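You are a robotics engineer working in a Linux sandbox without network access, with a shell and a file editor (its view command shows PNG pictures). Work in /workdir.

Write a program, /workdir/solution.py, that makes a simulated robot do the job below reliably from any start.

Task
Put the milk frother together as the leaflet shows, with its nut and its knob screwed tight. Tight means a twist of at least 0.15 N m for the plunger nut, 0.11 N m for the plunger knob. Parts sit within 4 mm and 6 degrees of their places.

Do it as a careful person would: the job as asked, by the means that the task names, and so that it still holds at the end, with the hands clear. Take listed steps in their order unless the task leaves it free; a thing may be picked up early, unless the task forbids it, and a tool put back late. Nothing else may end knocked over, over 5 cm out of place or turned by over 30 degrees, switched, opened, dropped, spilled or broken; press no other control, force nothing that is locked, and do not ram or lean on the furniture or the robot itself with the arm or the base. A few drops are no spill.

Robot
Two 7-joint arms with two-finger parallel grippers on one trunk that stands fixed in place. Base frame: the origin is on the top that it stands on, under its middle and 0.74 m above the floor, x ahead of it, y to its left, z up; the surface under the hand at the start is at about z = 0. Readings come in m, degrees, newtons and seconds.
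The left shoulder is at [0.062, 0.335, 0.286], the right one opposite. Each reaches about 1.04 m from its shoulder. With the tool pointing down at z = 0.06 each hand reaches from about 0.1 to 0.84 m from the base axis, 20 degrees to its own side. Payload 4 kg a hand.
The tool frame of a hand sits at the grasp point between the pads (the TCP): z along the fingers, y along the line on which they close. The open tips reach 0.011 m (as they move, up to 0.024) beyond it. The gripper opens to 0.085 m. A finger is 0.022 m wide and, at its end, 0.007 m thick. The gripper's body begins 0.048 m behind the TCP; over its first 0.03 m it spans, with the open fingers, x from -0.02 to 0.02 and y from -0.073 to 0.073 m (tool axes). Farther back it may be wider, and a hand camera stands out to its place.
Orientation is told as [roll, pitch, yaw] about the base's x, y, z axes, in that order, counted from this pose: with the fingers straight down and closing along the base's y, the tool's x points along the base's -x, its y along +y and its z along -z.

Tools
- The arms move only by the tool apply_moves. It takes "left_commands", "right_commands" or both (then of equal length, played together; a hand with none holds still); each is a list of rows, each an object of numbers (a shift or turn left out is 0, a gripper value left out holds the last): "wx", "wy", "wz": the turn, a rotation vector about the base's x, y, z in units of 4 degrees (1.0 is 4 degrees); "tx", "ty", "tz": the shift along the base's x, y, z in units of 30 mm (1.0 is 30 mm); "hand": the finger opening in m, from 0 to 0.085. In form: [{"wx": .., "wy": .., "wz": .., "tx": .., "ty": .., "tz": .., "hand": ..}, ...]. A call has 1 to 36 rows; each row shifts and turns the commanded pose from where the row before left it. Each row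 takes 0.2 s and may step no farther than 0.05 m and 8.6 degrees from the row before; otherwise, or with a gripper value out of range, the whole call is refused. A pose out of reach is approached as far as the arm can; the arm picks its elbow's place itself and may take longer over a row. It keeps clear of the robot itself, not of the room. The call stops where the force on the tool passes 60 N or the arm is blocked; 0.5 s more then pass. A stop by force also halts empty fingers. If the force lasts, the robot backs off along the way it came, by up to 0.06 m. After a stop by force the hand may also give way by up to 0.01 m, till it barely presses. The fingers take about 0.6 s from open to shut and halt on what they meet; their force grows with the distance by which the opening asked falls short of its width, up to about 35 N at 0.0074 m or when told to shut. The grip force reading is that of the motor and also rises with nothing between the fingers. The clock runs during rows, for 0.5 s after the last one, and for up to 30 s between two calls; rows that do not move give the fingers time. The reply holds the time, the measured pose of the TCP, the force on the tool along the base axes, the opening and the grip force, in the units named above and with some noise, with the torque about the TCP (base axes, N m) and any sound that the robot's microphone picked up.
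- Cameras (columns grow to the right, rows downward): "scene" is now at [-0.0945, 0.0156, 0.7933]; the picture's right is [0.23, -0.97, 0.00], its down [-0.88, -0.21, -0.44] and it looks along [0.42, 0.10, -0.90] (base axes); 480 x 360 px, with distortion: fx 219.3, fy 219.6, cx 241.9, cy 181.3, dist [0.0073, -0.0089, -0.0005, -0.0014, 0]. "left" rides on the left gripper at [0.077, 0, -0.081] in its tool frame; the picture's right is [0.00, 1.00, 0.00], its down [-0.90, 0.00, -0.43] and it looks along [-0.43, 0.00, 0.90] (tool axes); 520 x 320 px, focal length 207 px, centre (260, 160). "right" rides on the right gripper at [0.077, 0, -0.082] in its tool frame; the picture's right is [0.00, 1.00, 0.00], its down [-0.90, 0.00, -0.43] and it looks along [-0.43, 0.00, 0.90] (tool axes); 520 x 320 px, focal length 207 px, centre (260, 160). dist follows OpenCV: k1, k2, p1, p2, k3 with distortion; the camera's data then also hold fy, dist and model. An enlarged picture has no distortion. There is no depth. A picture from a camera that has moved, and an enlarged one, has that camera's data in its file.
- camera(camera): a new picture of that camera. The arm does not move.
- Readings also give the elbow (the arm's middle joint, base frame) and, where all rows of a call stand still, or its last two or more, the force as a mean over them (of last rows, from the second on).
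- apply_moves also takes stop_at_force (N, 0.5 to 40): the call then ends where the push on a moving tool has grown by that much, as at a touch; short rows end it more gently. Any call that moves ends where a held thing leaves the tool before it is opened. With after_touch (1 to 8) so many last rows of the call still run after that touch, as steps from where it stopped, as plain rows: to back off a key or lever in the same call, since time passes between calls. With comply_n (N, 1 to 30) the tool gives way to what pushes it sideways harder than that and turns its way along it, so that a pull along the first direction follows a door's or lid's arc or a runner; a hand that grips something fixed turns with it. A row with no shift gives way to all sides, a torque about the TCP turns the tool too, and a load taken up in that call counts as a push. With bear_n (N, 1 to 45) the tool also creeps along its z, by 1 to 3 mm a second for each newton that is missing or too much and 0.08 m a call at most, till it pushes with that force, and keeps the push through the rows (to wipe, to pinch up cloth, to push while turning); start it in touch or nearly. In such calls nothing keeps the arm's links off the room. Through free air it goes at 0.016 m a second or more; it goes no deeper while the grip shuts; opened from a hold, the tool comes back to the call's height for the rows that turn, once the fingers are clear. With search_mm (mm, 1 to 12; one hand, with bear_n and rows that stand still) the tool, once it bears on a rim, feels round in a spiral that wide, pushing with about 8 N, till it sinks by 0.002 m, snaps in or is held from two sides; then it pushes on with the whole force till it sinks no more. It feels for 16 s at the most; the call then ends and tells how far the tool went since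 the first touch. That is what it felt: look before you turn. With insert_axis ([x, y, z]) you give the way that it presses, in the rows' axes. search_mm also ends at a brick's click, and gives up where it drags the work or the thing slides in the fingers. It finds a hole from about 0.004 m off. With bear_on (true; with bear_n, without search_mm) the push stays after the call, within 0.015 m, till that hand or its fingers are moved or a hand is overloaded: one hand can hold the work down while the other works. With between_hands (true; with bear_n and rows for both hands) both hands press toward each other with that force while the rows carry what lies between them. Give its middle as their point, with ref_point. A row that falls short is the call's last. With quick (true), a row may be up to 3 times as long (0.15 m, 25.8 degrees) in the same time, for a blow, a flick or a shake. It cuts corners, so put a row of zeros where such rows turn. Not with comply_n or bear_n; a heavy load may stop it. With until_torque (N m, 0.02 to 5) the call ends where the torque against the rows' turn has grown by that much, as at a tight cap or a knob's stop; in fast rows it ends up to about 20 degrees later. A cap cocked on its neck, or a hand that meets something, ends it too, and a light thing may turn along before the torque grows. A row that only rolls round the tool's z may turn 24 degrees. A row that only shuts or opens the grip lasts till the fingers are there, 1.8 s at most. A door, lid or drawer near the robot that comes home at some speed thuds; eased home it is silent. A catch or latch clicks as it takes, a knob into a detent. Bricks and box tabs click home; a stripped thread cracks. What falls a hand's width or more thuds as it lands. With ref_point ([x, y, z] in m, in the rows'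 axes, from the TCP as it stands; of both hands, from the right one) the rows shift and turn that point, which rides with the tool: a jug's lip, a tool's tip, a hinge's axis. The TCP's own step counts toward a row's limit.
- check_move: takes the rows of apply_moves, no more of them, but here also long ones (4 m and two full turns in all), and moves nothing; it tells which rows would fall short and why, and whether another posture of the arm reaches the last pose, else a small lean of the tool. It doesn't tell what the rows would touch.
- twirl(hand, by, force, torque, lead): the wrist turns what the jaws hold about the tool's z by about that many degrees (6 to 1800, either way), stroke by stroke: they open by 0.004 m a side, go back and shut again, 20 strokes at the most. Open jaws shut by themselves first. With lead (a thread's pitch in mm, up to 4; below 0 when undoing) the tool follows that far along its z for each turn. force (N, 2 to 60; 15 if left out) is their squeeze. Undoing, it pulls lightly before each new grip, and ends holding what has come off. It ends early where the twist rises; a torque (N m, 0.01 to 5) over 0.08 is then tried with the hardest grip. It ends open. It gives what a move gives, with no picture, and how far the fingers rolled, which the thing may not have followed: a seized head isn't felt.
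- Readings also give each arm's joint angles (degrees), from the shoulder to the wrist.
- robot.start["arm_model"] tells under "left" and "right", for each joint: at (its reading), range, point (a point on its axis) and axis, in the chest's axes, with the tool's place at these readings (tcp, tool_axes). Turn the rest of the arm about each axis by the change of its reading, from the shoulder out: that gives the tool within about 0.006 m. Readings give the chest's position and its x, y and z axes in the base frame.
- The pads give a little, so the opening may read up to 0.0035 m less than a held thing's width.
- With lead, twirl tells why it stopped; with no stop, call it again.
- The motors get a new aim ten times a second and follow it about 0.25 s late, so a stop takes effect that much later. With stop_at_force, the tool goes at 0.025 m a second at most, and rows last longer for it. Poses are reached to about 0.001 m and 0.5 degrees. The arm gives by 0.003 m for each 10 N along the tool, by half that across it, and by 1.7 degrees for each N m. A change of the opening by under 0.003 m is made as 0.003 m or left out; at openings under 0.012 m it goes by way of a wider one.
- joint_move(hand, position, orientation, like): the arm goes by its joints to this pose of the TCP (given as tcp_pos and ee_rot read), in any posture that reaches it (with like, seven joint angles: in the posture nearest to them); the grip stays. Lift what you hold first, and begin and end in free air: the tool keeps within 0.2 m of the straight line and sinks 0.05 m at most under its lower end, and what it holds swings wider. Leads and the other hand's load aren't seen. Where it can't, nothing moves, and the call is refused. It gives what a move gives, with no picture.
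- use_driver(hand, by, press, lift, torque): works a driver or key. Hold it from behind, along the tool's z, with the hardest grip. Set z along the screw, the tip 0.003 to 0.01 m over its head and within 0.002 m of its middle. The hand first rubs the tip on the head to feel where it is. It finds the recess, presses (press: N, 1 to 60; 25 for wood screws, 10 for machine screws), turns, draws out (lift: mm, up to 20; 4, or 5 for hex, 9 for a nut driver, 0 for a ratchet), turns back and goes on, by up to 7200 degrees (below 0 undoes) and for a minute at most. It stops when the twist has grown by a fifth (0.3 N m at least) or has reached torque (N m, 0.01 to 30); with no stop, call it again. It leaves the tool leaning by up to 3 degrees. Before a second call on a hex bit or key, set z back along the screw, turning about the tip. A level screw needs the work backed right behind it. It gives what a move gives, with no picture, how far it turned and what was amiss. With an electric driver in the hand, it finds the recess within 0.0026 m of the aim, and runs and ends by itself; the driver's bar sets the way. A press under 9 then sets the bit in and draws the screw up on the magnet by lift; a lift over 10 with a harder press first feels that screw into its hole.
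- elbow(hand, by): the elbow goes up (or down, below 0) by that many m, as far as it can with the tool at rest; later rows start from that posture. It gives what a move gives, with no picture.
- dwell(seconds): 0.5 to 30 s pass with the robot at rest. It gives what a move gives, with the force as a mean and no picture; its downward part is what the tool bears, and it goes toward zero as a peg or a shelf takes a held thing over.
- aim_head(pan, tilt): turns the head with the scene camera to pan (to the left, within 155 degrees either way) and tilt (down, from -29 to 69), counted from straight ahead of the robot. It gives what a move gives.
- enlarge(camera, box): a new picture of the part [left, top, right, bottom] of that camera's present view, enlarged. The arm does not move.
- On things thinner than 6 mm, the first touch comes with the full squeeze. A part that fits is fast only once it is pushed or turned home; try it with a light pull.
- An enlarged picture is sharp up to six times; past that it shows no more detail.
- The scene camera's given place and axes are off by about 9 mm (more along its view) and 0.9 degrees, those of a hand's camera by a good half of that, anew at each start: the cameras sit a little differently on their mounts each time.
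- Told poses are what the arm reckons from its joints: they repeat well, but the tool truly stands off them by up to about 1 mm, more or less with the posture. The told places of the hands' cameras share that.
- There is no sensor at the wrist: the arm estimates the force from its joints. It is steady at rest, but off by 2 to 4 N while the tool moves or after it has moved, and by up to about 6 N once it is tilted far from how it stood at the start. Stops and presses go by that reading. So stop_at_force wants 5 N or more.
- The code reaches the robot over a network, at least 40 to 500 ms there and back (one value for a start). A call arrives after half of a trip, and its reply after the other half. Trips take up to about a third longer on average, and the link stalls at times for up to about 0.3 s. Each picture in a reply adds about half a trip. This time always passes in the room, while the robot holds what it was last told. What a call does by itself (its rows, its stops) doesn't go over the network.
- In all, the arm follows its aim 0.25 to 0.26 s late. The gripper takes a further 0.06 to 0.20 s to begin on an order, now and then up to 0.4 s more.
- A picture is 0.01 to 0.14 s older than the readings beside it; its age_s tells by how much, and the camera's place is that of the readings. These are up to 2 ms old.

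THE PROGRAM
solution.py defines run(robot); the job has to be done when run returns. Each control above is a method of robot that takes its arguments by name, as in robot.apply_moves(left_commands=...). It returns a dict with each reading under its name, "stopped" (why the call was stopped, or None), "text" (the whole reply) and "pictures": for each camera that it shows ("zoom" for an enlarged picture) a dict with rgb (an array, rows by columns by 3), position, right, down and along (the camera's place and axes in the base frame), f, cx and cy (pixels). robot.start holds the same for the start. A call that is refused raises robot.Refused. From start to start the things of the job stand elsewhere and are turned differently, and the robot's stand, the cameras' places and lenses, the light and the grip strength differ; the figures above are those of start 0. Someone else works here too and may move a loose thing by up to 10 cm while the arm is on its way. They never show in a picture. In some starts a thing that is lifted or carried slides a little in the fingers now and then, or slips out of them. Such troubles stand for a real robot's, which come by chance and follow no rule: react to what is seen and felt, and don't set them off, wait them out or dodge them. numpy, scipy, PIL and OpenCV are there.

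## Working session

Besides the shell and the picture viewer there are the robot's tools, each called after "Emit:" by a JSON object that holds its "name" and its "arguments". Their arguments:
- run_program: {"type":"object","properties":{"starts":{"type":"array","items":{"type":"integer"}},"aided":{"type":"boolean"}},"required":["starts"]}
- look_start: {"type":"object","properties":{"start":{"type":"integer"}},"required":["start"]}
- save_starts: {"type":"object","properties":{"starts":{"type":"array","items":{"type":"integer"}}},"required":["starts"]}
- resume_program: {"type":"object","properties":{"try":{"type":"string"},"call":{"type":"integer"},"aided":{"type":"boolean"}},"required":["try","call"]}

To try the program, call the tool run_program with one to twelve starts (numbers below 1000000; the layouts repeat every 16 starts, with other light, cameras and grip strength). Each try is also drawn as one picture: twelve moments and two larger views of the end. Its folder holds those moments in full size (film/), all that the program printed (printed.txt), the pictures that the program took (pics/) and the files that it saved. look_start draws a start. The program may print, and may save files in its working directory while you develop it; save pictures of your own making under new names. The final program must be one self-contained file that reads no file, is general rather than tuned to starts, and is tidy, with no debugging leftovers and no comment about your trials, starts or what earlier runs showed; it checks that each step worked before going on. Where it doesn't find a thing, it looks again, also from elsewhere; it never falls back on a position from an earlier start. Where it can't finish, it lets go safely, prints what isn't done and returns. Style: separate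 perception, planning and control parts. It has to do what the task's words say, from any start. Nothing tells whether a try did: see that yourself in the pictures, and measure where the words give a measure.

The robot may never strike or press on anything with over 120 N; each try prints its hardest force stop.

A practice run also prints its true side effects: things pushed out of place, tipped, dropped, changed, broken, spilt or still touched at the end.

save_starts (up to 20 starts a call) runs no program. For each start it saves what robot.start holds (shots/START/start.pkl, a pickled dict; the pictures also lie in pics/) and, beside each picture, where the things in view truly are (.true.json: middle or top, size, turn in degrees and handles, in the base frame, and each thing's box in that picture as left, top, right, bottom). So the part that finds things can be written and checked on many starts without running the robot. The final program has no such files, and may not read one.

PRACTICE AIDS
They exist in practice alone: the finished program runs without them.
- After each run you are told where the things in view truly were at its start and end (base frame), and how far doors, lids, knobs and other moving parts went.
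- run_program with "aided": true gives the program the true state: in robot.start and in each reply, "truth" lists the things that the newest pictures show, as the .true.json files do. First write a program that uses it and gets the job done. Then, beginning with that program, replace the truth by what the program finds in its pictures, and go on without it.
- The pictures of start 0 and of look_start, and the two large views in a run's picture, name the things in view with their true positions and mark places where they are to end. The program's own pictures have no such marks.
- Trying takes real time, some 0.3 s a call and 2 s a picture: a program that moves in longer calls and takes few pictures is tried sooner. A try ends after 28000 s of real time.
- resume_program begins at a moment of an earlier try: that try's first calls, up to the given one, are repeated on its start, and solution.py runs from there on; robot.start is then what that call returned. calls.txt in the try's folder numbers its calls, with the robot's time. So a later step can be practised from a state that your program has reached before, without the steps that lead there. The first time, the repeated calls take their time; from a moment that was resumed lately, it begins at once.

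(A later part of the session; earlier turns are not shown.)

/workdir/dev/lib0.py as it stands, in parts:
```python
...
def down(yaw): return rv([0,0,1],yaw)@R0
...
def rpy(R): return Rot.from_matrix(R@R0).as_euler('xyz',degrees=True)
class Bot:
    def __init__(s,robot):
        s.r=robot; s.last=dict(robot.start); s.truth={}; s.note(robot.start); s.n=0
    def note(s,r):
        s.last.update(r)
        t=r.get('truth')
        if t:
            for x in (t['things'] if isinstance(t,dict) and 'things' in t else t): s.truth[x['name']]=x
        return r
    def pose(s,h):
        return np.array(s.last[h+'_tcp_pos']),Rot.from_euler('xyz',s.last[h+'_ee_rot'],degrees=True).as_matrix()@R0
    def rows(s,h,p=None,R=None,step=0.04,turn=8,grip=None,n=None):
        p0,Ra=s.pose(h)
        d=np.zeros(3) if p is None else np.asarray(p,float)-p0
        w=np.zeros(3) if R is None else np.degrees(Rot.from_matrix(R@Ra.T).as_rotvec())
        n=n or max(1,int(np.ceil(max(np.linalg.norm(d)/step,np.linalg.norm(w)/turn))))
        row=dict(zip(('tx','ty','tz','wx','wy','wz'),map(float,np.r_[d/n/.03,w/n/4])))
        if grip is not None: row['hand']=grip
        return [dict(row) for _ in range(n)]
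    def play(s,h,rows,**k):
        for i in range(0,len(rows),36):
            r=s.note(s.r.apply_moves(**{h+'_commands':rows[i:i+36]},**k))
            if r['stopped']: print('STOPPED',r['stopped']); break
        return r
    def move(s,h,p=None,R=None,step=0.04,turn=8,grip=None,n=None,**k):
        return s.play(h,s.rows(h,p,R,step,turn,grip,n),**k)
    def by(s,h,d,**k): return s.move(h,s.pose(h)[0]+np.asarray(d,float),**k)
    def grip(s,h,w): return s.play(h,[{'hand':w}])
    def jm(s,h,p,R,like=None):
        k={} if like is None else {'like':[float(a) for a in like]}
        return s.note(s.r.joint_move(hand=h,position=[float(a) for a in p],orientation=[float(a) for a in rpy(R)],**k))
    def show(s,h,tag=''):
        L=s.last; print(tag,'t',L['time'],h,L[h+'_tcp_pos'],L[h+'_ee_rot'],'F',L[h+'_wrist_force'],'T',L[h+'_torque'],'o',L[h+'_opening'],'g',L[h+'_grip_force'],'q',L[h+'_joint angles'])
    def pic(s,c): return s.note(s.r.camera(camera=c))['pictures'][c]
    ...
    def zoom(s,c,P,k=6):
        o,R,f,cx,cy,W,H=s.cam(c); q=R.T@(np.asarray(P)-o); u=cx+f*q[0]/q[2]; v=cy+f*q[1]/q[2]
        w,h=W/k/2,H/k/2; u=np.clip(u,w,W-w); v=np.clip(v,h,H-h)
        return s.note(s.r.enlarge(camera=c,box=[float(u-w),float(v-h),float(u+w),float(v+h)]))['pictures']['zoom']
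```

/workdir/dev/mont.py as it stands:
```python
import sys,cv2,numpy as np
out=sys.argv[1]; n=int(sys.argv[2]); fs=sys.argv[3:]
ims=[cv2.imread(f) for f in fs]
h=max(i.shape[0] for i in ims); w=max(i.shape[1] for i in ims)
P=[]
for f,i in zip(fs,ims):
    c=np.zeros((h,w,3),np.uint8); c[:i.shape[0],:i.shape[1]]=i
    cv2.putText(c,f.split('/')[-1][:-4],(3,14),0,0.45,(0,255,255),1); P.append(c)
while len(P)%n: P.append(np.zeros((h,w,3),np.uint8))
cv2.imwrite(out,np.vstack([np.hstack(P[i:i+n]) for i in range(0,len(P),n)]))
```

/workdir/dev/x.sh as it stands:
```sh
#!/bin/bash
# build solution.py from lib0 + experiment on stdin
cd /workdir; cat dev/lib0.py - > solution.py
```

View /workdir/dev/m.png

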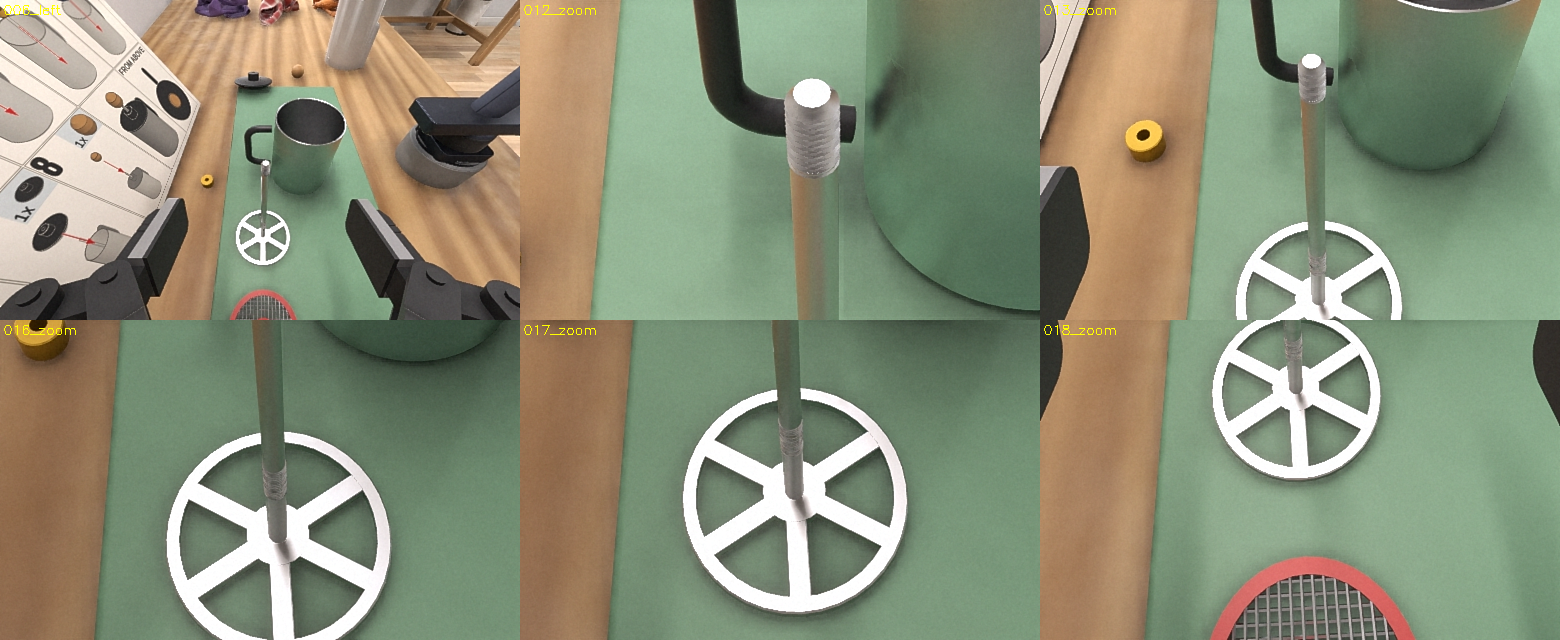

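```bash
cd /workdir; python3 -c "
import cv2,scipy,numpy; print(cv2.__version__,scipy.__version__,numpy.__version__)"; pip list 2>/dev/null | head -30; cat >> dev/lib0.py <<'E'
class Kin:
    def __init__(s,start,h):
        m=start['arm_model'][h]; c=np.array(start['chest position'])
        s.at=np.array(m['at']); s.rng=np.array(m['range']); s.pt=np.array(m['point'])+c
        s.ax=np.array(m['axis']); s.ax/=np.linalg.norm(s.ax,axis=1)[:,None]
        s.tcp=np.array(m['tcp'])+c; s.R=np.array(m['tool_axes']).T; s.h=h
    def fk(s,q):
        q=np.atleast_2d(q); N=len(q); R=np.tile(np.eye(3),(N,1,1)); t=np.zeros((N,3)); P=[];A=[]
        for j in range(7):
            P.append(R@s.pt[j]+t); A.append(R@s.ax[j])
            Rj=Rot.from_rotvec(np.radians(q[:,j]-s.at[j])[:,None]*s.ax[j]).as_matrix()
            t=t+np.einsum('nij,nj->ni',R,s.pt[j]-Rj@s.pt[j]); R=R@Rj
        return R@s.tcp+t,R@s.R,np.stack(P,1),np.stack(A,1)
    def ik(s,p,R,q,w=np.array([1,1,0,1,1,1,1.]),it=40):
        q=np.array(np.atleast_2d(q),float)
        for _ in range(it):
            pp,RR,P,A=s.fk(q)
            e=np.c_[p-pp,.3*Rot.from_matrix(R@RR.transpose(0,2,1)).as_rotvec()]
            J=np.concatenate([np.cross(A,pp[:,None]-P),.3*A],2).transpose(0,2,1)*w
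            d=w*np.einsum('nij,ni->nj',J,np.linalg.solve(J@J.transpose(0,2,1)+1e-4*np.eye(6),e[...,None])[...,0])
            d*=np.minimum(1,.4/(np.abs(d).max(1)+1e-9))[:,None]
            q+=np.degrees(d)
            if np.abs(e).max()<1e-4: break
        q=(q+180)%360-180
        ok=(np.linalg.norm(e,axis=1)<1e-3)&(q>=s.rng[:,0]).all(1)&(q<=s.rng[:,1]).all(1)
        return q,ok
    def solve(s,p,R,q3=0):
        w=np.asarray(p)-.31*R[:,2]-s.pt[1]; az=np.degrees(np.arctan2(w[1],w[0]))*s.ax[0][2]
        seeds=[[az,20,q3,100,q5,q6,q7] for q5,q6 in((0,60),(0,-60),(70,60),(-70,60)) for q7 in(-120,0,120)]
        q,ok=s.ik(np.asarray(p),R,seeds); q=q[ok]
        q=q[np.abs((q[:,0]-az+180)%360-180)<80]
        return q[np.argsort(np.abs(q[:,4]))]
def goto(b,h,p,R,q3=0):
    q=Kin(b.r.start if 'arm_model' in b.r.start else MODEL,h).solve(p,R,q3)
    if not len(q): raise RuntimeError('no ik %s %s'%(h,p))
    return b.jm(h,p,R,q[0])
def yaw_for(b,h,p,q7=0):
    k=Kin(b.r.start if 'arm_model' in b.r.start else MODEL,h); w=np.asarray(p)-k.pt[1]
    return np.degrees(np.arctan2(w[1],w[0]))+180+q7*k.ax[0][2]
E
python3 - <<'E'
import pickle
d=pickle.load(open('/workdir/shots/1/start.pkl','rb'))
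open('/workdir/dev/lib0.py','a').write('MODEL=%r\n'%{k:d[k] for k in('arm_model','chest position')})
exec(open('/workdir/dev/lib0.py').read())
for h in('left','right'):
    k=Kin(d,h); p,R,P,A=k.fk(np.zeros(7)); print(h,p,R[0],P[0],A[0],sep='\n')
    print(k.solve([.3,.1,.1],down(90))[:3])
k=Kin(d,'left'); print(k.fk([-54.1, 43.2, -34.1, 144.5, -55.4, 43.0, 167.9])[0])
E
dev/x.sh <<'E'
def run(robot):
    b=Bot(robot); T=dict(b.truth)
    def look(h,name,q7,k,dz=0.08):
        c=np.array(T[name]['centre']); R=down(yaw_for(b,h,c,q7))
        p=c+[0,0,dz]
        b.move(h,np.r_[b.pose(h)[0][:2],.3]); goto(b,h,np.r_[p[:2],.3],R); b.show(h,name); b.move(h,p); b.show(h); b.zoom(h,c,k)
    b.move('left',[.4,.33,.35])
    look('right','plunger nut',-90,6,.04); b.zoom('scene',b.pose('right')[0]+[0,0,.1],5)
    look('right','plunger knob',0,6,.05)
    look('right','frother lid',0,3,.06)
    look('right','sieve spacer',-150,6,.14)
    look('right','frother jug',0,3,.15)
    look('right','coarse sieve',0,4,.17)
    look('right','fine sieve',0,3,.05)
    b.move('right',np.r_[b.pose('right')[0][:2],.3])
E
```

```text
4.12.0 1.16.1 2.3.5
left
[[0.0601 0.3286 1.3305]]
[[-1.      0.0001 -0.0001]
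 [-0.0001 -1.      0.    ]
 [-0.0001  0.      1.    ]]
[[0.0602 0.33   0.1575]
 [0.0602 0.3354 0.2858]
 [0.0602 0.3417 0.4963]
 [0.0602 0.3354 0.7066]
 [0.0602 0.329  0.9151]
 [0.0601 0.3289 1.021 ]
 [0.0601 0.3286 1.1885]]
[[ 0.      0.     -1.    ]
 [ 0.      1.      0.    ]
 [-0.0001  0.      1.    ]
 [-0.      1.      0.    ]
 [-0.0001 -0.      1.    ]
 [-0.0001  1.     -0.    ]
 [-0.0001  0.      1.    ]]
[[ 43.5764  22.7104   0.     124.5909  -0.0076  32.7063  46.4278]
 [ 43.5764  22.7104   0.     124.5909  -0.0076  32.7063  46.4278]
 [ 43.5764  22.7104   0.     124.5909  -0.0076  32.7063  46.4278]]
right
[[ 0.0603 -0.3287  1.3305]]
[[-1.      0.0001  0.0001]
 [-0.0001 -1.     -0.    ]
 [ 0.0001 -0.      1.    ]]
[[ 0.0602 -0.33    0.1575]
 [ 0.0602 -0.3354  0.2858]
 [ 0.0602 -0.3418  0.4962]
 [ 0.0602 -0.3354  0.7066]
 [ 0.0603 -0.329   0.9151]
 [ 0.0602 -0.3289  1.021 ]
 [ 0.0602 -0.3287  1.1885]]
[[ 0.      0.      1.    ]
 [ 0.      1.      0.    ]
 [-0.      0.     -1.    ]
 [-0.0001  1.     -0.    ]
 [-0.      0.     -1.    ]
 [-0.0001  1.      0.0001]
 [-0.0001  0.     -1.    ]]
[[  60.6959   37.736     0.       93.9567    0.0057   48.3003 -150.6958]
 [  60.6959   37.736     0.       93.9567    0.0057   48.3003 -150.6958]
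 [  60.6959   37.736     0.       93.9567    0.0057   48.3003 -150.6958]]
[[0.2706 0.17   0.1698]]
```

Emit:
{"name": "run_program", "arguments": {"starts": [1], "aided": true}}

```text
start 1: the program crashed; ended at 61 s after 27 calls; force stops 0; side effects: none; picture: runs/005_start1/film.png
truly, at the start (base frame, m): frother jug middle [0.237, 0.028, 0.063], turned -90.0 degrees; plunger middle [0.27, 0.123, 0.085], turned -90.0 degrees; coarse sieve middle [0.27, 0.213, 0.016], turned -90.0 degrees; fine sieve middle [0.216, 0.343, 0.006], turned -129.0 degrees; sieve spacer middle [0.352, 0.042, 0.006], turned 83.0 degrees; frother lid middle [0.289, -0.207, 0.023], turned -51.0 degrees; plunger nut middle [0.153, -0.113, 0.017], turned -35.0 degrees; plunger knob middle [0.186, -0.258, 0.013], turned -11.0 degrees; frother leaflet middle [0.502, 0.059, 0.133], turned -93.0 degrees; green board middle [0.218, 0.028, 0.005], turned -90.0 degrees
truly, at the end (base frame, m): frother jug middle [0.237, 0.028, 0.063], turned -90.0 degrees; plunger middle [0.27, 0.123, 0.085], turned -90.0 degrees; coarse sieve middle [0.27, 0.213, 0.016], turned -90.0 degrees; fine sieve middle [0.216, 0.343, 0.006], turned -129.0 degrees; sieve spacer middle [0.352, 0.042, 0.006], turned 83.0 degrees; frother lid middle [0.289, -0.207, 0.023], turned -51.0 degrees; plunger nut middle [0.153, -0.113, 0.017], turned -35.0 degrees; plunger knob middle [0.186, -0.258, 0.013], turned -11.0 degrees; frother leaflet middle [0.502, 0.059, 0.133], turned -93.0 degrees; green board middle [0.218, 0.028, 0.005], turned -90.0 degrees
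7, 23.0, 1.5, 144.0, -2.5, 13.1, -86.7]
plunger knob t 24.3 right [0.1859, -0.2581, 0.3002] [0.0, 0.1, -148.5] F [1.6, -0.6, 1.3] T [0.16, 0.22, -0.06] o 0.0851 g 0.0 q [28.6, -22.8, -0.3, 124.6, -0.1, 78.1, 2.6]
 t 26.2 right [0.1861, -0.258, 0.1689] [0.0, 0.0, -148.5] F [0.6, -1.8, 2.5] T [0.32, 0.08, -0.07] o 0.0851 g 0.1 q [17.6, -10.7, -9.5, 145.1, -2.4, 45.4, 6.4]
frother lid t 29.3 right [0.2892, -0.2061, 0.2995] [0.0, 0.0, -150.8] F [-1.5, -2.9, 1.0] T [0.49, -0.29, -0.01] o 0.0851 g 0.1 q [25.8, -5.3, -2.0, 113.0, -0.2, 72.2, 1.4]
 t 31.1 right [0.2887, -0.2082, 0.0831] [0.0, 0.0, -150.8] F [-0.3, -1.6, 2.0] T [0.28, 0.01, -0.09] o 0.0851 g 0.1 q [25.9, 19.3, -2.3, 138.2, 2.0, 22.6, -0.8]
sieve spacer t 41.4 right [0.3518, 0.0419, 0.2997] [0.0, 0.1, 82.4] F [0.5, -2.2, 1.5] T [0.33, 0.1, -0.06] o 0.0851 g 0.0 q [52.3, 23.1, 0.9, 78.5, -0.3, 78.5, -149.1]
 t 42.8 right [0.3522, 0.0419, 0.1468] [0.0, 0.2, 82.4] F [0.3, -1.6, 2.2] T [0.25, -0.05, -0.07] o 0.0851 g 0.1 q [52.6, 31.7, 1.3, 94.9, -0.8, 53.5, -148.6]
frother jug t 52.7 right [0.2369, 0.028, 0.3004] [0.0, -0.1, -115.8] F [0.7, -2.4, 2.5] T [0.41, 0.07, -0.08] o 0.0851 g 0.1 q [61.3, 13.4, -2.8, 92.4, 0.7, 74.3, -0.1]
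 t 53.9 right [0.2373, 0.0279, 0.2122] [0.0, -0.2, -115.9] F [-0.6, -2.3, 1.2] T [0.37, -0.2, -0.15] o 0.0851 g 0.0 q [62.8, 18.3, -0.9, 103.1, 0.3, 58.8, 0.3]
coarse sieve t 58.0 right [0.2696, 0.2133, 0.3002] [-0.1, -0.1, -110.7] F [0.3, -1.7, 3.2] T [0.3, 0.03, -0.05] o 0.0851 g 0.1 q [68.2, 39.6, -1.2, 50.4, 0.7, 90.0, 0.1]
 t 59.2 right [0.2708, 0.2126, 0.1863] [-0.1, -0.1, -110.8] F [1.1, -2.2, 2.6] T [0.42, 0.16, -0.08] o 0.0851 g 0.0 q [67.7, 42.6, -1.8, 66.0, 1.2, 71.5, -0.2]
Traceback (most recent call last):
  File "solution.py", line 107, in run
    look('right','fine sieve',0,3,.05)
    ~~~~^^^^^^^^^^^^^^^^^^^^^^^^^^^^^^
  File "solution.py", line 99, in look
    b.move(h,np.r_[b.pose(h)[0][:2],.3]); goto(b,h,np.r_[p[:2],.3],R); b.show(h,name); b.move(h,p); b.show(h); b.zoom(h,c,k)
                                          ~~~~^^^^^^^^^^^^^^^^^^^^^^^
  File "solution.py", line 88, in goto
    if not len(q): raise RuntimeError('no ik %s %s'%(h,p))
                   ^^^^^^^^^^^^^^^^^^^^^^^^^^^^^^^^^^^^^^^
RuntimeError: no ik right [0.216 0.343 0.3  ]
```

```bash
cd /workdir; P=runs/005_start1/pics; python3 dev/mont.py dev/m.png 3 $P/*zoom.png; head -3 runs/005_start1/printed.txt
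```

```text
plunger nut t 14.6 right [0.1534, -0.1133, 0.3] [0.2, 0.1, 157.1] F [0.8, -1.6, 2.0] T [0.25, 0.15, 0.0] o 0.0851 g 0.1 q [67.9, -8.7, 1.1, 115.8, 0.3, 73.1, -89.8]
 t 16.6 right [0.1524, -0.1141, 0.0571] [0.1, 0.0, 157.1] F [0.2, -1.8, 1.7] T [0.26, 0.04, 0.05] o 0.0851 g 0.1 q [67.7, 23.0, 1.5, 144.0, -2.5, 13.1, -86.7]
plunger knob t 24.3 right [0.1859, -0.2581, 0.3002] [0.0, 0.1, -148.5] F [1.6, -0.6, 1.3] T [0.16, 0.22, -0.06] o 0.0851 g 0.0 q [28.6, -22.8, -0.3, 124.6, -0.1, 78.1, 2.6]
```

View /workdir/dev/m.png

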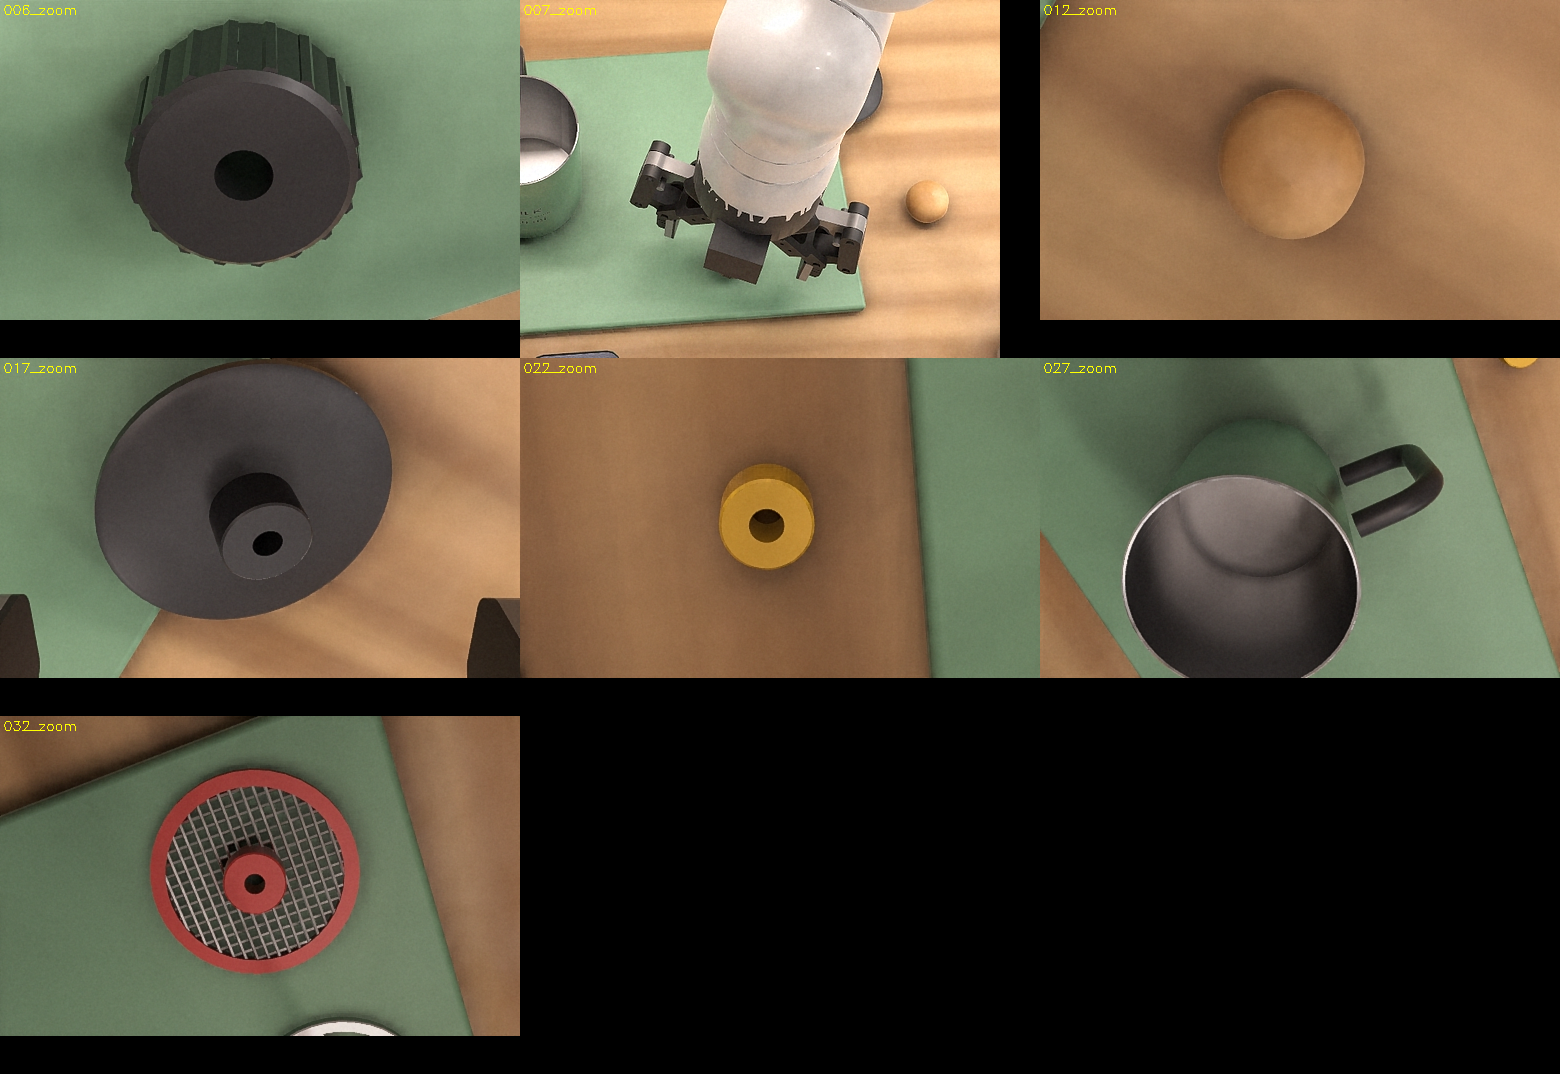

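```bash
cd /workdir; python3 - <<'E'
s=open('dev/lib0.py').read()
s=s.replace("s.note(robot.start); s.n=0","s.note(robot.start); s.n=0; s.cmd={h:s.pose(h) for h in('left','right')}")
s=s.replace("        p0,Ra=s.pose(h)\n        d=","        p0,Ra=s.cmd[h]\n        d=")
s=s.replace("""            if r['stopped']: print('STOPPED',r['stopped']); break
""","""            p,R=s.cmd[h]
            for w in rows[i:i+36]:
                p=p+.03*np.array([w.get(a,0) for a in('tx','ty','tz')]); R=Rot.from_rotvec(np.radians(4)*np.array([w.get(a,0) for a in('wx','wy','wz')])).as_matrix()@R
            s.cmd[h]=p,R
            if r['stopped'] or 'bear_n' in k or 'ref_point' in k or 'comply_n' in k: s.cmd[h]=s.pose(h)
            if r['stopped']: print('STOPPED',r['stopped']); break
""")
s=s.replace("return s.move(h,s.pose(h)[0]+","return s.move(h,s.cmd[h][0]+")
s=s.replace("        return s.note(s.r.joint_move(hand=h,position=[float(a) for a in p],orientation=[float(a) for a in rpy(R)],**k))",
"        r=s.note(s.r.joint_move(hand=h,position=[float(a) for a in p],orientation=[float(a) for a in rpy(R)],**k)); s.cmd[h]=np.array(p,float),R; return r")
s=s.replace("L[h+'_tcp_pos'],L[h+'_ee_rot'],'F'","L[h+'_tcp_pos'],'err',np.round((s.pose(h)[0]-s.cmd[h][0])*1e3,1),L[h+'_ee_rot'],'F'")
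s+='''
def extra(r):
    import re
    return ' | '.join(l for l in r['text'].split('\\n') if not re.match(r'(time|left_|right_|chest|head|(left|right) joints allow)',l))
def tr(b,*names):
    for n in names:
        t=b.truth.get(n); print('    truth',n,t and {k:v for k,v in t.items() if k not in('name','size','box')})
'''
open('dev/lib0.py','w').write(s)
E
dev/x.sh <<'E'
def run(robot):
    b=Bot(robot); T=dict(b.truth); h='left'
    b.move('right',[.3,-.25,.36])
    J=np.array(T['frother jug']['centre']); J[2]=0
    R=down(100)
    goto(b,h,[.38,.28,.3],R); b.show(h)
    b.move(h,[.39,.26,.06],grip=0); b.show(h); b.play(h,[{}]); b.show(h)
    r=b.move(h,[.39,.26,.02],step=.003,stop_at_force=6); b.show(h,'touch'); print(extra(r))
    b.move(h,[.39,.26,.22],grip=.04); b.show(h)
    P=np.array(T['plunger']['centre']); P[2]=0
    b.move(h,P+[0,0,.22]); b.move(h,P+[0,0,.155],step=.02); b.show(h); b.grip(h,0); b.show(h,'rod')
    b.move(h,P+[0,0,.285],step=.03); b.pic(h); b.move(h,J+[0,0,.285],step=.03); b.pic(h); tr(b,'plunger')
    b.move(h,J+[0,0,.17],step=.02); r=b.move(h,J+[0,0,.15],step=.003,stop_at_force=6); b.show(h,'down'); print(extra(r))
    b.by(h,[0,0,.001]); b.grip(h,.04); b.move(h,J+[0,0,.22]); b.pic(h); tr(b,'plunger','frother jug')
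    for n,zt,w in(('coarse sieve',.015,.02),('sieve spacer',.012,.018),('fine sieve',.015,.02),('plunger nut',.013,.026)):
        C=np.array(T[n]['centre']); C[2]=0
        b.move(h,C+[0,0,.22],grip=w+.02); b.move(h,C+[0,0,zt+.024],step=.03); b.play(h,[{}]); b.show(h); b.grip(h,0); b.show(h,n)
        b.move(h,C+[0,0,.22],step=.03); b.zoom(h,b.pose(h)[0]+[0,0,-.02],4)
        b.move(h,J+[0,0,.20],step=.03); b.play(h,[{}]); b.pic(h); tr(b,n,'plunger')
        r=b.move(h,J+[0,0,.16],step=.003,stop_at_force=6); b.show(h,'on'); print(extra(r)); b.zoom(h,b.pose(h)[0]+[0,0,-.02],3)
        r=b.grip(h,w+.02); print(extra(r)); b.move(h,J+[0,0,.22]); b.zoom(h,J+[0,0,.1],2); tr(b,n,'plunger')
E
```

```text
(no output)
```

Emit:
{"name": "run_program", "arguments": {"starts": [4], "aided": true}}

```text
start 4: the program ran to its end; ended at 114 s after 75 calls; force stops 1, the hardest at 67 N; side effects: none; picture: runs/006_start4/film.png
truly, at the start (base frame, m): frother jug middle [0.329, 0.135, 0.063], turned -135.0 degrees; plunger middle [0.419, 0.179, 0.085], turned -135.0 degrees; coarse sieve middle [0.483, 0.243, 0.016], turned -135.0 degrees; fine sieve middle [0.437, 0.322, 0.016], turned 56.0 degrees; sieve spacer middle [0.365, 0.294, 0.016], turned 131.0 degrees; frother lid middle [0.275, 0.032, 0.024], turned -101.0 degrees; plunger nut middle [0.24, -0.062, 0.017], turned -123.0 degrees; plunger knob middle [0.137, -0.082, 0.013], turned 140.0 degrees; frother leaflet middle [0.514, -0.048, 0.133], turned -141.0 degrees; green board middle [0.315, 0.148, 0.005], turned -135.0 degrees
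truly, at the end (base frame, m): frother jug middle [0.329, 0.136, 0.063], turned -135.0 degrees; plunger middle [0.318, -0.017, 0.023], turned 152.0 degrees; coarse sieve middle [0.33, 0.135, 0.121], turned -137.0 degrees; fine sieve middle [0.33, 0.135, 0.142], turned 56.0 degrees; sieve spacer middle [0.33, 0.135, 0.131], turned 124.0 degrees; frother lid middle [0.272, 0.025, 0.024], turned -104.0 degrees; plunger nut middle [0.329, 0.135, 0.155], turned -124.0 degrees; plunger knob middle [0.137, -0.082, 0.013], turned 140.0 degrees; green board middle [0.315, 0.148, 0.005], turned -135.0 degrees; frother leaflet middle [0.514, -0.048, 0.133], turned -141.0 degrees
 2.8] T [0.12, -0.2, 0.03] o 0.02 g 23.9 q [1.1, 34.9, 0.7, 119.4, -1.8, 25.6, 81.2]
    truth fine sieve {'centre': [0.33, 0.136, 0.177], 'yaw': 56.0, 'tilt': 1, 'foot_top_z': [0.171, 0.183]}
    truth plunger {'centre': [0.318, -0.017, 0.023], 'yaw': 152.0, 'tilt': 106, 'foot_top_z': [-0.04, 0.086]}
STOPPED stopped in row 14 (left hand): the force on the tool changed by as much as was asked; the commanded pose now lies on the row's line, as far along as the tool got
on t 92.6 left [0.33, 0.1356, 0.1647] err [0. 0. 0.] [0.0, 0.4, 99.9] F [-0.6, 0.6, 1.2] T [-0.03, -0.04, 0.07] o 0.02 g 24.0 q [26.0, 15.1, -11.3, 119.4, 3.7, 45.6, 40.6]
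stops so far: 1, the hardest at 67 N | stopped in row 14 (left hand): the force on the tool changed by as much as was asked; the commanded pose now lies on the row's line, as far along as the tool got
stops so far: 1, the hardest at 67 N
    truth fine sieve {'centre': [0.33, 0.135, 0.143], 'yaw': 56.0, 'tilt': 0, 'foot_top_z': [0.137, 0.148]}
    truth plunger {'centre': [0.318, -0.017, 0.023], 'yaw': 152.0, 'tilt': 106, 'foot_top_z': [-0.04, 0.086]}
 t 101.0 left [0.2398, -0.0613, 0.0369] err [-0.2  0.7 -0.1] [-0.1, 0.5, 99.9] F [1.5, 1.4, 0.1] T [-0.25, 0.23, -0.02] o 0.0461 g 0.1 q [55.9, 39.8, -13.4, 109.2, 16.1, 32.3, 0.2]
plunger nut t 102.3 left [0.2398, -0.0613, 0.0368] err [-0.2  0.7 -0.2] [-0.1, 0.5, 99.9] F [1.5, 1.4, 0.1] T [-0.25, 0.22, -0.01] o 0.0252 g 23.5 q [55.9, 39.8, -13.4, 109.2, 16.1, 32.3, 0.2]
    truth plunger nut {'centre': [0.329, 0.135, 0.18], 'yaw': -124.0, 'tilt': 0, 'foot_top_z': [0.173, 0.187]}
    truth plunger {'centre': [0.318, -0.017, 0.023], 'yaw': 152.0, 'tilt': 106, 'foot_top_z': [-0.04, 0.086]}
STOPPED stopped in row 10 (left hand): the force on the tool changed by as much as was asked; the commanded pose now lies on the row's line, as far along as the tool got
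on t 111.3 left [0.3288, 0.1353, 0.175] err [0. 0. 0.] [0.0, 0.4, 99.9] F [0.1, 0.6, 3.4] T [-0.06, 0.09, 0.13] o 0.0252 g 24.3 q [23.0, 14.1, -15.0, 118.4, 4.5, 47.7, 39.5]
stops so far: 1, the hardest at 67 N | stopped in row 10 (left hand): the force on the tool changed by as much as was asked; the commanded pose now lies on the row's line, as far along as the tool got
stops so far: 1, the hardest at 67 N
    truth plunger nut {'centre': [0.329, 0.135, 0.155], 'yaw': -124.0, 'tilt': 0, 'foot_top_z': [0.148, 0.162]}
    truth plunger {'centre': [0.318, -0.017, 0.023], 'yaw': 152.0, 'tilt': 106, 'foot_top_z': [-0.04, 0.086]}
```

```bash
cd /workdir; head -24 runs/006_start4/printed.txt | cut -c1-260; ls runs/006_start4/pics | grep png | tr '\n' ' '; P=runs/006_start4/pics; python3 dev/mont.py dev/m.png 3 $(ls $P/*.png | sed -n 4,9p)
```

```text
 t 14.7 left [0.3796, 0.2801, 0.3] err [-0.4  0.1  0. ] [-0.1, 0.1, 100.2] F [1.9, 1.7, 0.4] T [-0.21, 0.29, 0.03] o 0.0853 g 0.0 q [6.2, 3.3, -2.5, 104.6, 0.1, 72.0, 71.1]
 t 16.9 left [0.3897, 0.2594, 0.0597] err [-0.3 -0.6 -0.3] [-0.1, 0.2, 99.9] F [0.0, 2.6, -0.3] T [-0.25, -0.04, 0.01] o 0.0 g 19.5 q [10.8, 28.9, -1.2, 126.1, 1.0, 24.8, 67.3]
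 t 17.9 left [0.3898, 0.2596, 0.0602] err [-0.2 -0.4  0.2] [-0.2, 0.2, 100.0] F [0.0, 2.6, -0.3] T [-0.26, -0.04, 0.01] o 0.0 g 18.8 q [10.9, 28.9, -1.1, 126.1, 1.0, 24.8, 67.3]
STOPPED stopped in row 11 (left hand): the force on the tool changed by as much as was asked; the commanded pose now lies on the row's line, as far along as the tool got
touch t 20.8 left [0.3898, 0.2599, 0.0338] err [0. 0. 0.] [-0.1, 0.2, 100.0] F [0.5, -0.6, 1.9] T [0.15, 0.22, -0.01] o 0.0 g 19.3 q [10.8, 33.0, -1.1, 127.1, 1.4, 19.8, 67.0]
stopped in row 11 (left hand): the force on the tool changed by as much as was asked; the commanded pose now lies on the row's line, as far along as the tool got
 t 22.6 left [0.3894, 0.2597, 0.2195] err [-0.6 -0.3 -0.5] [0.0, 0.0, 100.0] F [1.2, 1.2, 0.8] T [-0.23, 0.16, -0.03] o 0.04 g 0.0 q [8.9, 10.1, -3.4, 112.9, 0.7, 57.0, 67.5]
 t 25.5 left [0.4186, 0.1782, 0.1549] err [-0.4 -0.8 -0.1] [0.1, 0.0, 100.0] F [-0.3, -0.6, 2.0] T [0.21, -0.04, 0.04] o 0.04 g 0.0 q [19.5, 22.2, -4.2, 110.2, 2.1, 47.8, 55.2]
rod t 27.0 left [0.4186, 0.1783, 0.155] err [-0.4 -0.7 -0. ] [0.0, 0.0, 99.9] F [0.0, -0.6, 2.0] T [0.23, -0.06, 0.03] o 0.0056 g 22.0 q [19.5, 22.1, -4.3, 110.3, 2.1, 47.7, 55.2]
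    truth plunger {'centre': [0.329, 0.135, 0.215], 'yaw': -135.0, 'tilt': 0, 'foot_top_z': [0.14, 0.29]}
STOPPED stopped in row 6 (left hand): the force on the tool passed its limit at 67 N (the readings are from after the stop); the commanded pose is now the measured one
STOPPED stopped in row 2 (left hand): the force on the tool changed by as much as was asked; the commanded pose now lies on the row's line, as far along as the tool got
down t 34.3 left [0.3328, 0.1305, 0.2166] err [0. 0. 0.] [0.0, 0.4, 99.9] F [1.2, 1.7, 2.7] T [-0.02, 0.28, -0.05] o 0.0056 g 22.1 q [26.2, 10.7, -11.0, 113.1, 2.1, 56.2, 41.8]
stops so far: 1, the hardest at 67 N | stopped in row 2 (left hand): the force on the tool changed by as much as was asked; the commanded pose now lies on the row's line, as far along as the tool got
    truth plunger {'centre': [0.333, 0.132, 0.19], 'yaw': -136.0, 'tilt': 0, 'foot_top_z': [0.115, 0.265]}
    truth frother jug {'centre': [0.329, 0.135, 0.063], 'yaw': -135.0, 'tilt': 0, 'foot_top_z': [0.01, 0.115]}
 t 42.8 left [0.4833, 0.2435, 0.0388] err [ 0.3  0.5 -0.2] [-0.1, 0.5, 99.9] F [1.3, 2.1, 2.0] T [-0.12, 0.18, 0.01] o 0.04 g 0.1 q [8.4, 38.9, -3.8, 108.9, 3.8, 32.1, 65.5]
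coarse sieve t 44.1 left [0.4834, 0.2435, 0.0389] err [ 0.4  0.5 -0.1] [0.0, 0.5, 99.9] F [1.0, 1.3, 2.0] T [0.03, 0.16, 0.03] o 0.0196 g 23.8 q [8.4, 38.9, -3.9, 108.9, 3.8, 32.1, 65.5]
    truth coarse sieve {'centre': [0.33, 0.135, 0.176], 'yaw': -135.0, 'tilt': 0, 'foot_top_z': [0.171, 0.182]}
    truth plunger {'centre': [0.316, -0.016, 0.023], 'yaw': 151.0, 'tilt': 106, 'foot_top_z': [-0.042, 0.087]}
on t 53.7 left [0.3292, 0.1355, 0.1588] err [ 0.2  0.5 -1.2] [0.0, 0.4, 99.9] F [1.7, 0.2, 0.4] T [0.17, 0.15, 0.09] o 0.0196 g 24.0 q [25.7, 15.7, -11.7, 120.0, 4.1, 44.4, 40.1]
stops so far: 1, the hardest at 67 N
stops so far: 1, the hardest at 67 N
    truth coarse sieve {'centre': [0.33, 0.135, 0.121], 'yaw': -137.0, 'tilt': 0, 'foot_top_z': [0.115, 0.126]}
000_left.png 000_right.png 000_scene.png 014_left.png 016_left.png 023_left.png 031_zoom.png 034_left.png 037_zoom.png 040_zoom.png 047_zoom.png 051_left.png 053_zoom.png 057_zoom.png 065_zoom.png 069_left.png 071_zoom.png 075_zoom.png 082_zoom.png 086_left.png 088_zoom.png 092_zoom.png 
```

View /workdir/dev/m.png

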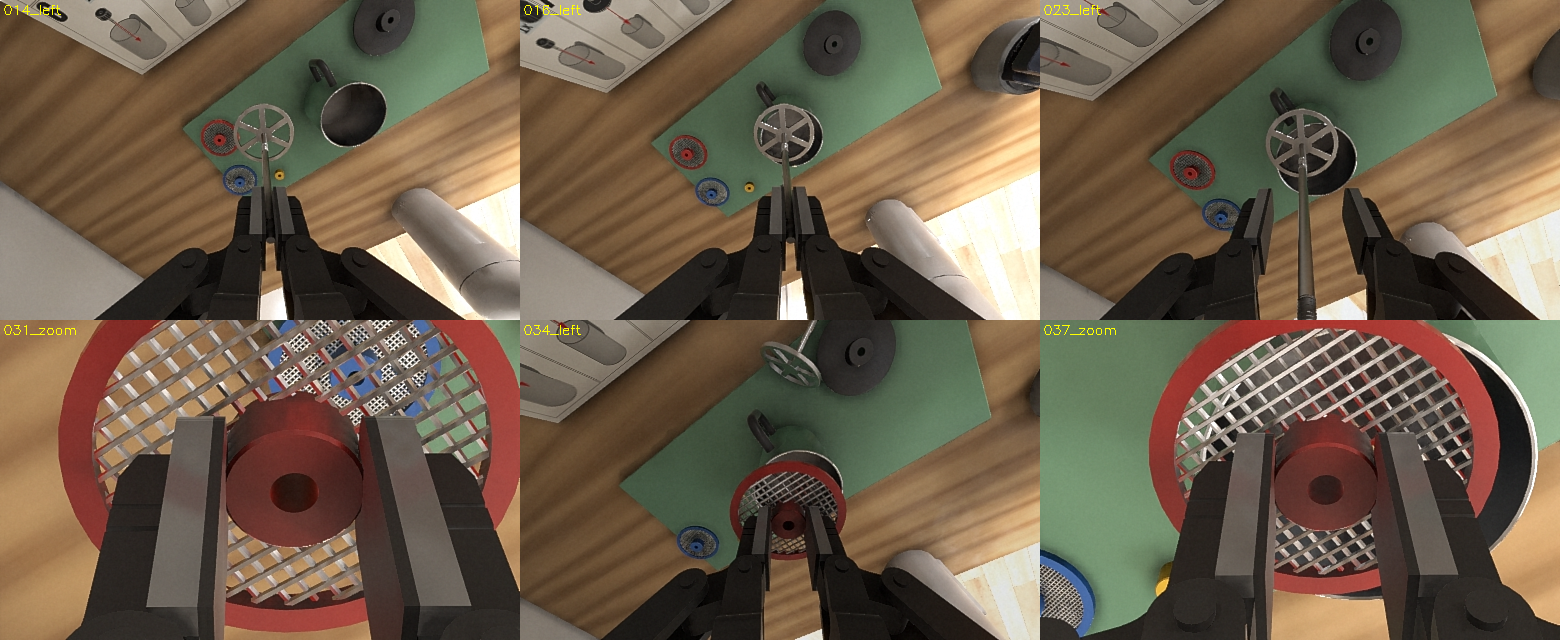

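```bash
cd /workdir; cat >> dev/lib0.py <<'E'
def jugxy(t):
    a=np.radians(t['yaw']+90); return np.r_[np.array(t['centre'][:2])-.019*np.array([np.cos(a),np.sin(a)]),0]
E
dev/x.sh <<'E'
def run(robot):
    b=Bot(robot); T=dict(b.truth); h='left'
    b.move('right',[.3,-.25,.36])
    J=jugxy(T['frother jug'])
    R=down(100)
    goto(b,h,[.38,.28,.3],R); b.grip(h,.04)
    P=np.array(T['plunger']['centre']); P[2]=0
    b.move(h,P+[0,0,.22]); b.move(h,P+[0,0,.155],step=.02);  b.grip(h,0); b.show(h,'rod')
    b.move(h,P+[0,0,.285],step=.03); b.move(h,J+[0,0,.275],step=.03); b.pic(h); tr(b,'plunger')
    r=b.move(h,J+[0,0,.15],step=.005,stop_at_force=6); b.show(h,'down')
    b.by(h,[0,0,.001]); b.grip(h,.04); b.move(h,J+[0,0,.22]); b.pic(h); tr(b,'plunger','frother jug')
    for n,zt,w in(('coarse sieve',.015,.02),('sieve spacer',.012,.018),('fine sieve',.015,.02),('plunger nut',.013,.026)):
        C=np.array(T[n]['centre']); C[2]=0
        b.move(h,C+[0,0,.22],R,grip=w+.02); b.move(h,C+[0,0,zt+.024],step=.03); b.play(h,[{}]);  b.grip(h,0); b.show(h,n)
        b.move(h,C+[0,0,.22],step=.03); b.zoom(h,b.pose(h)[0]+[0,0,-.02],4)
        b.move(h,J+[0,0,.20],step=.03); b.play(h,[{}]); b.pic(h); tr(b,n,'plunger')
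        r=b.move(h,J+[0,0,.16],step=.003,stop_at_force=6); b.show(h,'on'); b.zoom(h,b.pose(h)[0]+[0,0,-.02],3)
        r=b.grip(h,w+.02); print(extra(r)); b.move(h,J+[0,0,.22]); b.zoom(h,J+[0,0,.1],2); tr(b,n,'plunger')
E
```

```text
(no output)
```

Emit:
{"name": "run_program", "arguments": {"starts": [4], "aided": true}}

```text
start 4: the program ran to its end; ended at 117 s after 70 calls; force stops 0; side effects: none; picture: runs/007_start4/film.png
truly, at the start (base frame, m): frother jug middle [0.329, 0.135, 0.063], turned -135.0 degrees; plunger middle [0.419, 0.179, 0.085], turned -135.0 degrees; coarse sieve middle [0.483, 0.243, 0.016], turned -135.0 degrees; fine sieve middle [0.437, 0.322, 0.016], turned 56.0 degrees; sieve spacer middle [0.365, 0.294, 0.016], turned 131.0 degrees; frother lid middle [0.275, 0.032, 0.024], turned -101.0 degrees; plunger nut middle [0.24, -0.062, 0.017], turned -123.0 degrees; plunger knob middle [0.137, -0.082, 0.013], turned 140.0 degrees; frother leaflet middle [0.514, -0.048, 0.133], turned -141.0 degrees; green board middle [0.315, 0.148, 0.005], turned -135.0 degrees
truly, at the end (base frame, m): frother jug middle [0.329, 0.135, 0.063], turned -135.0 degrees; plunger middle [0.316, 0.148, 0.089], turned -135.0 degrees; coarse sieve middle [0.316, 0.148, 0.024], turned -139.0 degrees; fine sieve middle [0.316, 0.149, 0.046], turned 56.0 degrees; sieve spacer middle [0.316, 0.148, 0.035], turned 107.0 degrees; frother lid middle [0.275, 0.032, 0.024], turned -101.0 degrees; plunger nut middle [0.316, 0.148, 0.064], turned -130.0 degrees; plunger knob middle [0.137, -0.082, 0.013], turned 140.0 degrees; green board middle [0.315, 0.148, 0.005], turned -135.0 degrees; frother leaflet middle [0.514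, -0.048, 0.133], turned -141.0 degrees
16, 0.148, 0.089], 'yaw': -135.0, 'tilt': 0, 'foot_top_z': [0.014, 0.164]}
sieve spacer t 61.5 left [0.3653, 0.2945, 0.0355] err [ 0.3  0.5 -0.5] [0.1, 0.1, 99.7] F [0.9, 1.1, 0.4] T [-0.12, 0.12, 0.03] o 0.0172 g 23.5 q [5.9, 31.1, -0.4, 132.2, 0.2, 16.7, 73.9]
    truth sieve spacer {'centre': [0.316, 0.148, 0.179], 'yaw': 130.0, 'tilt': 0, 'foot_top_z': [0.174, 0.185]}
    truth plunger {'centre': [0.316, 0.148, 0.089], 'yaw': -135.0, 'tilt': 0, 'foot_top_z': [0.014, 0.164]}
on t 72.2 left [0.3159, 0.1489, 0.159] err [ 0.3  0.5 -1. ] [0.1, 0.1, 99.6] F [0.8, 0.9, 0.5] T [-0.17, 0.14, 0.0] o 0.0172 g 23.2 q [24.0, 13.9, -13.1, 122.7, 4.3, 43.9, 40.6]
heard: thud
    truth sieve spacer {'centre': [0.316, 0.148, 0.035], 'yaw': 107.0, 'tilt': 0, 'foot_top_z': [0.029, 0.04]}
    truth plunger {'centre': [0.316, 0.148, 0.089], 'yaw': -135.0, 'tilt': 0, 'foot_top_z': [0.014, 0.164]}
fine sieve t 83.1 left [0.4369, 0.3218, 0.0378] err [-0.1 -0.2 -1.2] [0.1, 0.1, 99.7] F [1.8, 0.9, 1.1] T [-0.01, 0.24, 0.04] o 0.02 g 23.3 q [0.6, 35.0, -0.5, 119.3, 0.3, 25.8, 79.1]
    truth fine sieve {'centre': [0.315, 0.149, 0.176], 'yaw': 56.0, 'tilt': 0, 'foot_top_z': [0.17, 0.182]}
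    truth plunger {'centre': [0.316, 0.148, 0.089], 'yaw': -135.0, 'tilt': 0, 'foot_top_z': [0.014, 0.164]}
on t 93.6 left [0.3154, 0.1481, 0.1573] err [-0.2 -0.3 -2.7] [0.1, 0.1, 99.7] F [2.1, 1.6, 2.4] T [-0.21, 0.27, 0.01] o 0.02 g 23.9 q [25.7, 13.9, -11.2, 122.9, 3.7, 43.5, 41.1]

    truth fine sieve {'centre': [0.316, 0.149, 0.046], 'yaw': 56.0, 'tilt': 0, 'foot_top_z': [0.04, 0.051]}
    truth plunger {'centre': [0.316, 0.148, 0.089], 'yaw': -135.0, 'tilt': 0, 'foot_top_z': [0.014, 0.164]}
plunger nut t 103.5 left [0.2402, -0.0619, 0.0359] err [ 0.2  0.1 -1.1] [0.1, 0.0, 99.8] F [0.7, 0.0, 1.4] T [0.09, 0.17, 0.08] o 0.0252 g 23.9 q [56.6, 40.1, -12.4, 108.7, 14.7, 32.8, 1.6]
    truth plunger nut {'centre': [0.315, 0.149, 0.179], 'yaw': -124.0, 'tilt': 0, 'foot_top_z': [0.172, 0.186]}
    truth plunger {'centre': [0.316, 0.148, 0.089], 'yaw': -135.0, 'tilt': 0, 'foot_top_z': [0.014, 0.164]}
on t 113.9 left [0.3152, 0.1482, 0.1573] err [-0.4 -0.2 -2.7] [0.1, 0.0, 99.7] F [0.4, 0.9, 0.2] T [-0.21, 0.11, -0.04] o 0.0252 g 23.4 q [24.4, 14.1, -12.9, 122.8, 4.5, 43.6, 40.0]

    truth plunger nut {'centre': [0.316, 0.148, 0.064], 'yaw': -130.0, 'tilt': 0, 'foot_top_z': [0.057, 0.071]}
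    truth plunger {'centre': [0.316, 0.148, 0.089], 'yaw': -135.0, 'tilt': 0, 'foot_top_z': [0.014, 0.164]}
```

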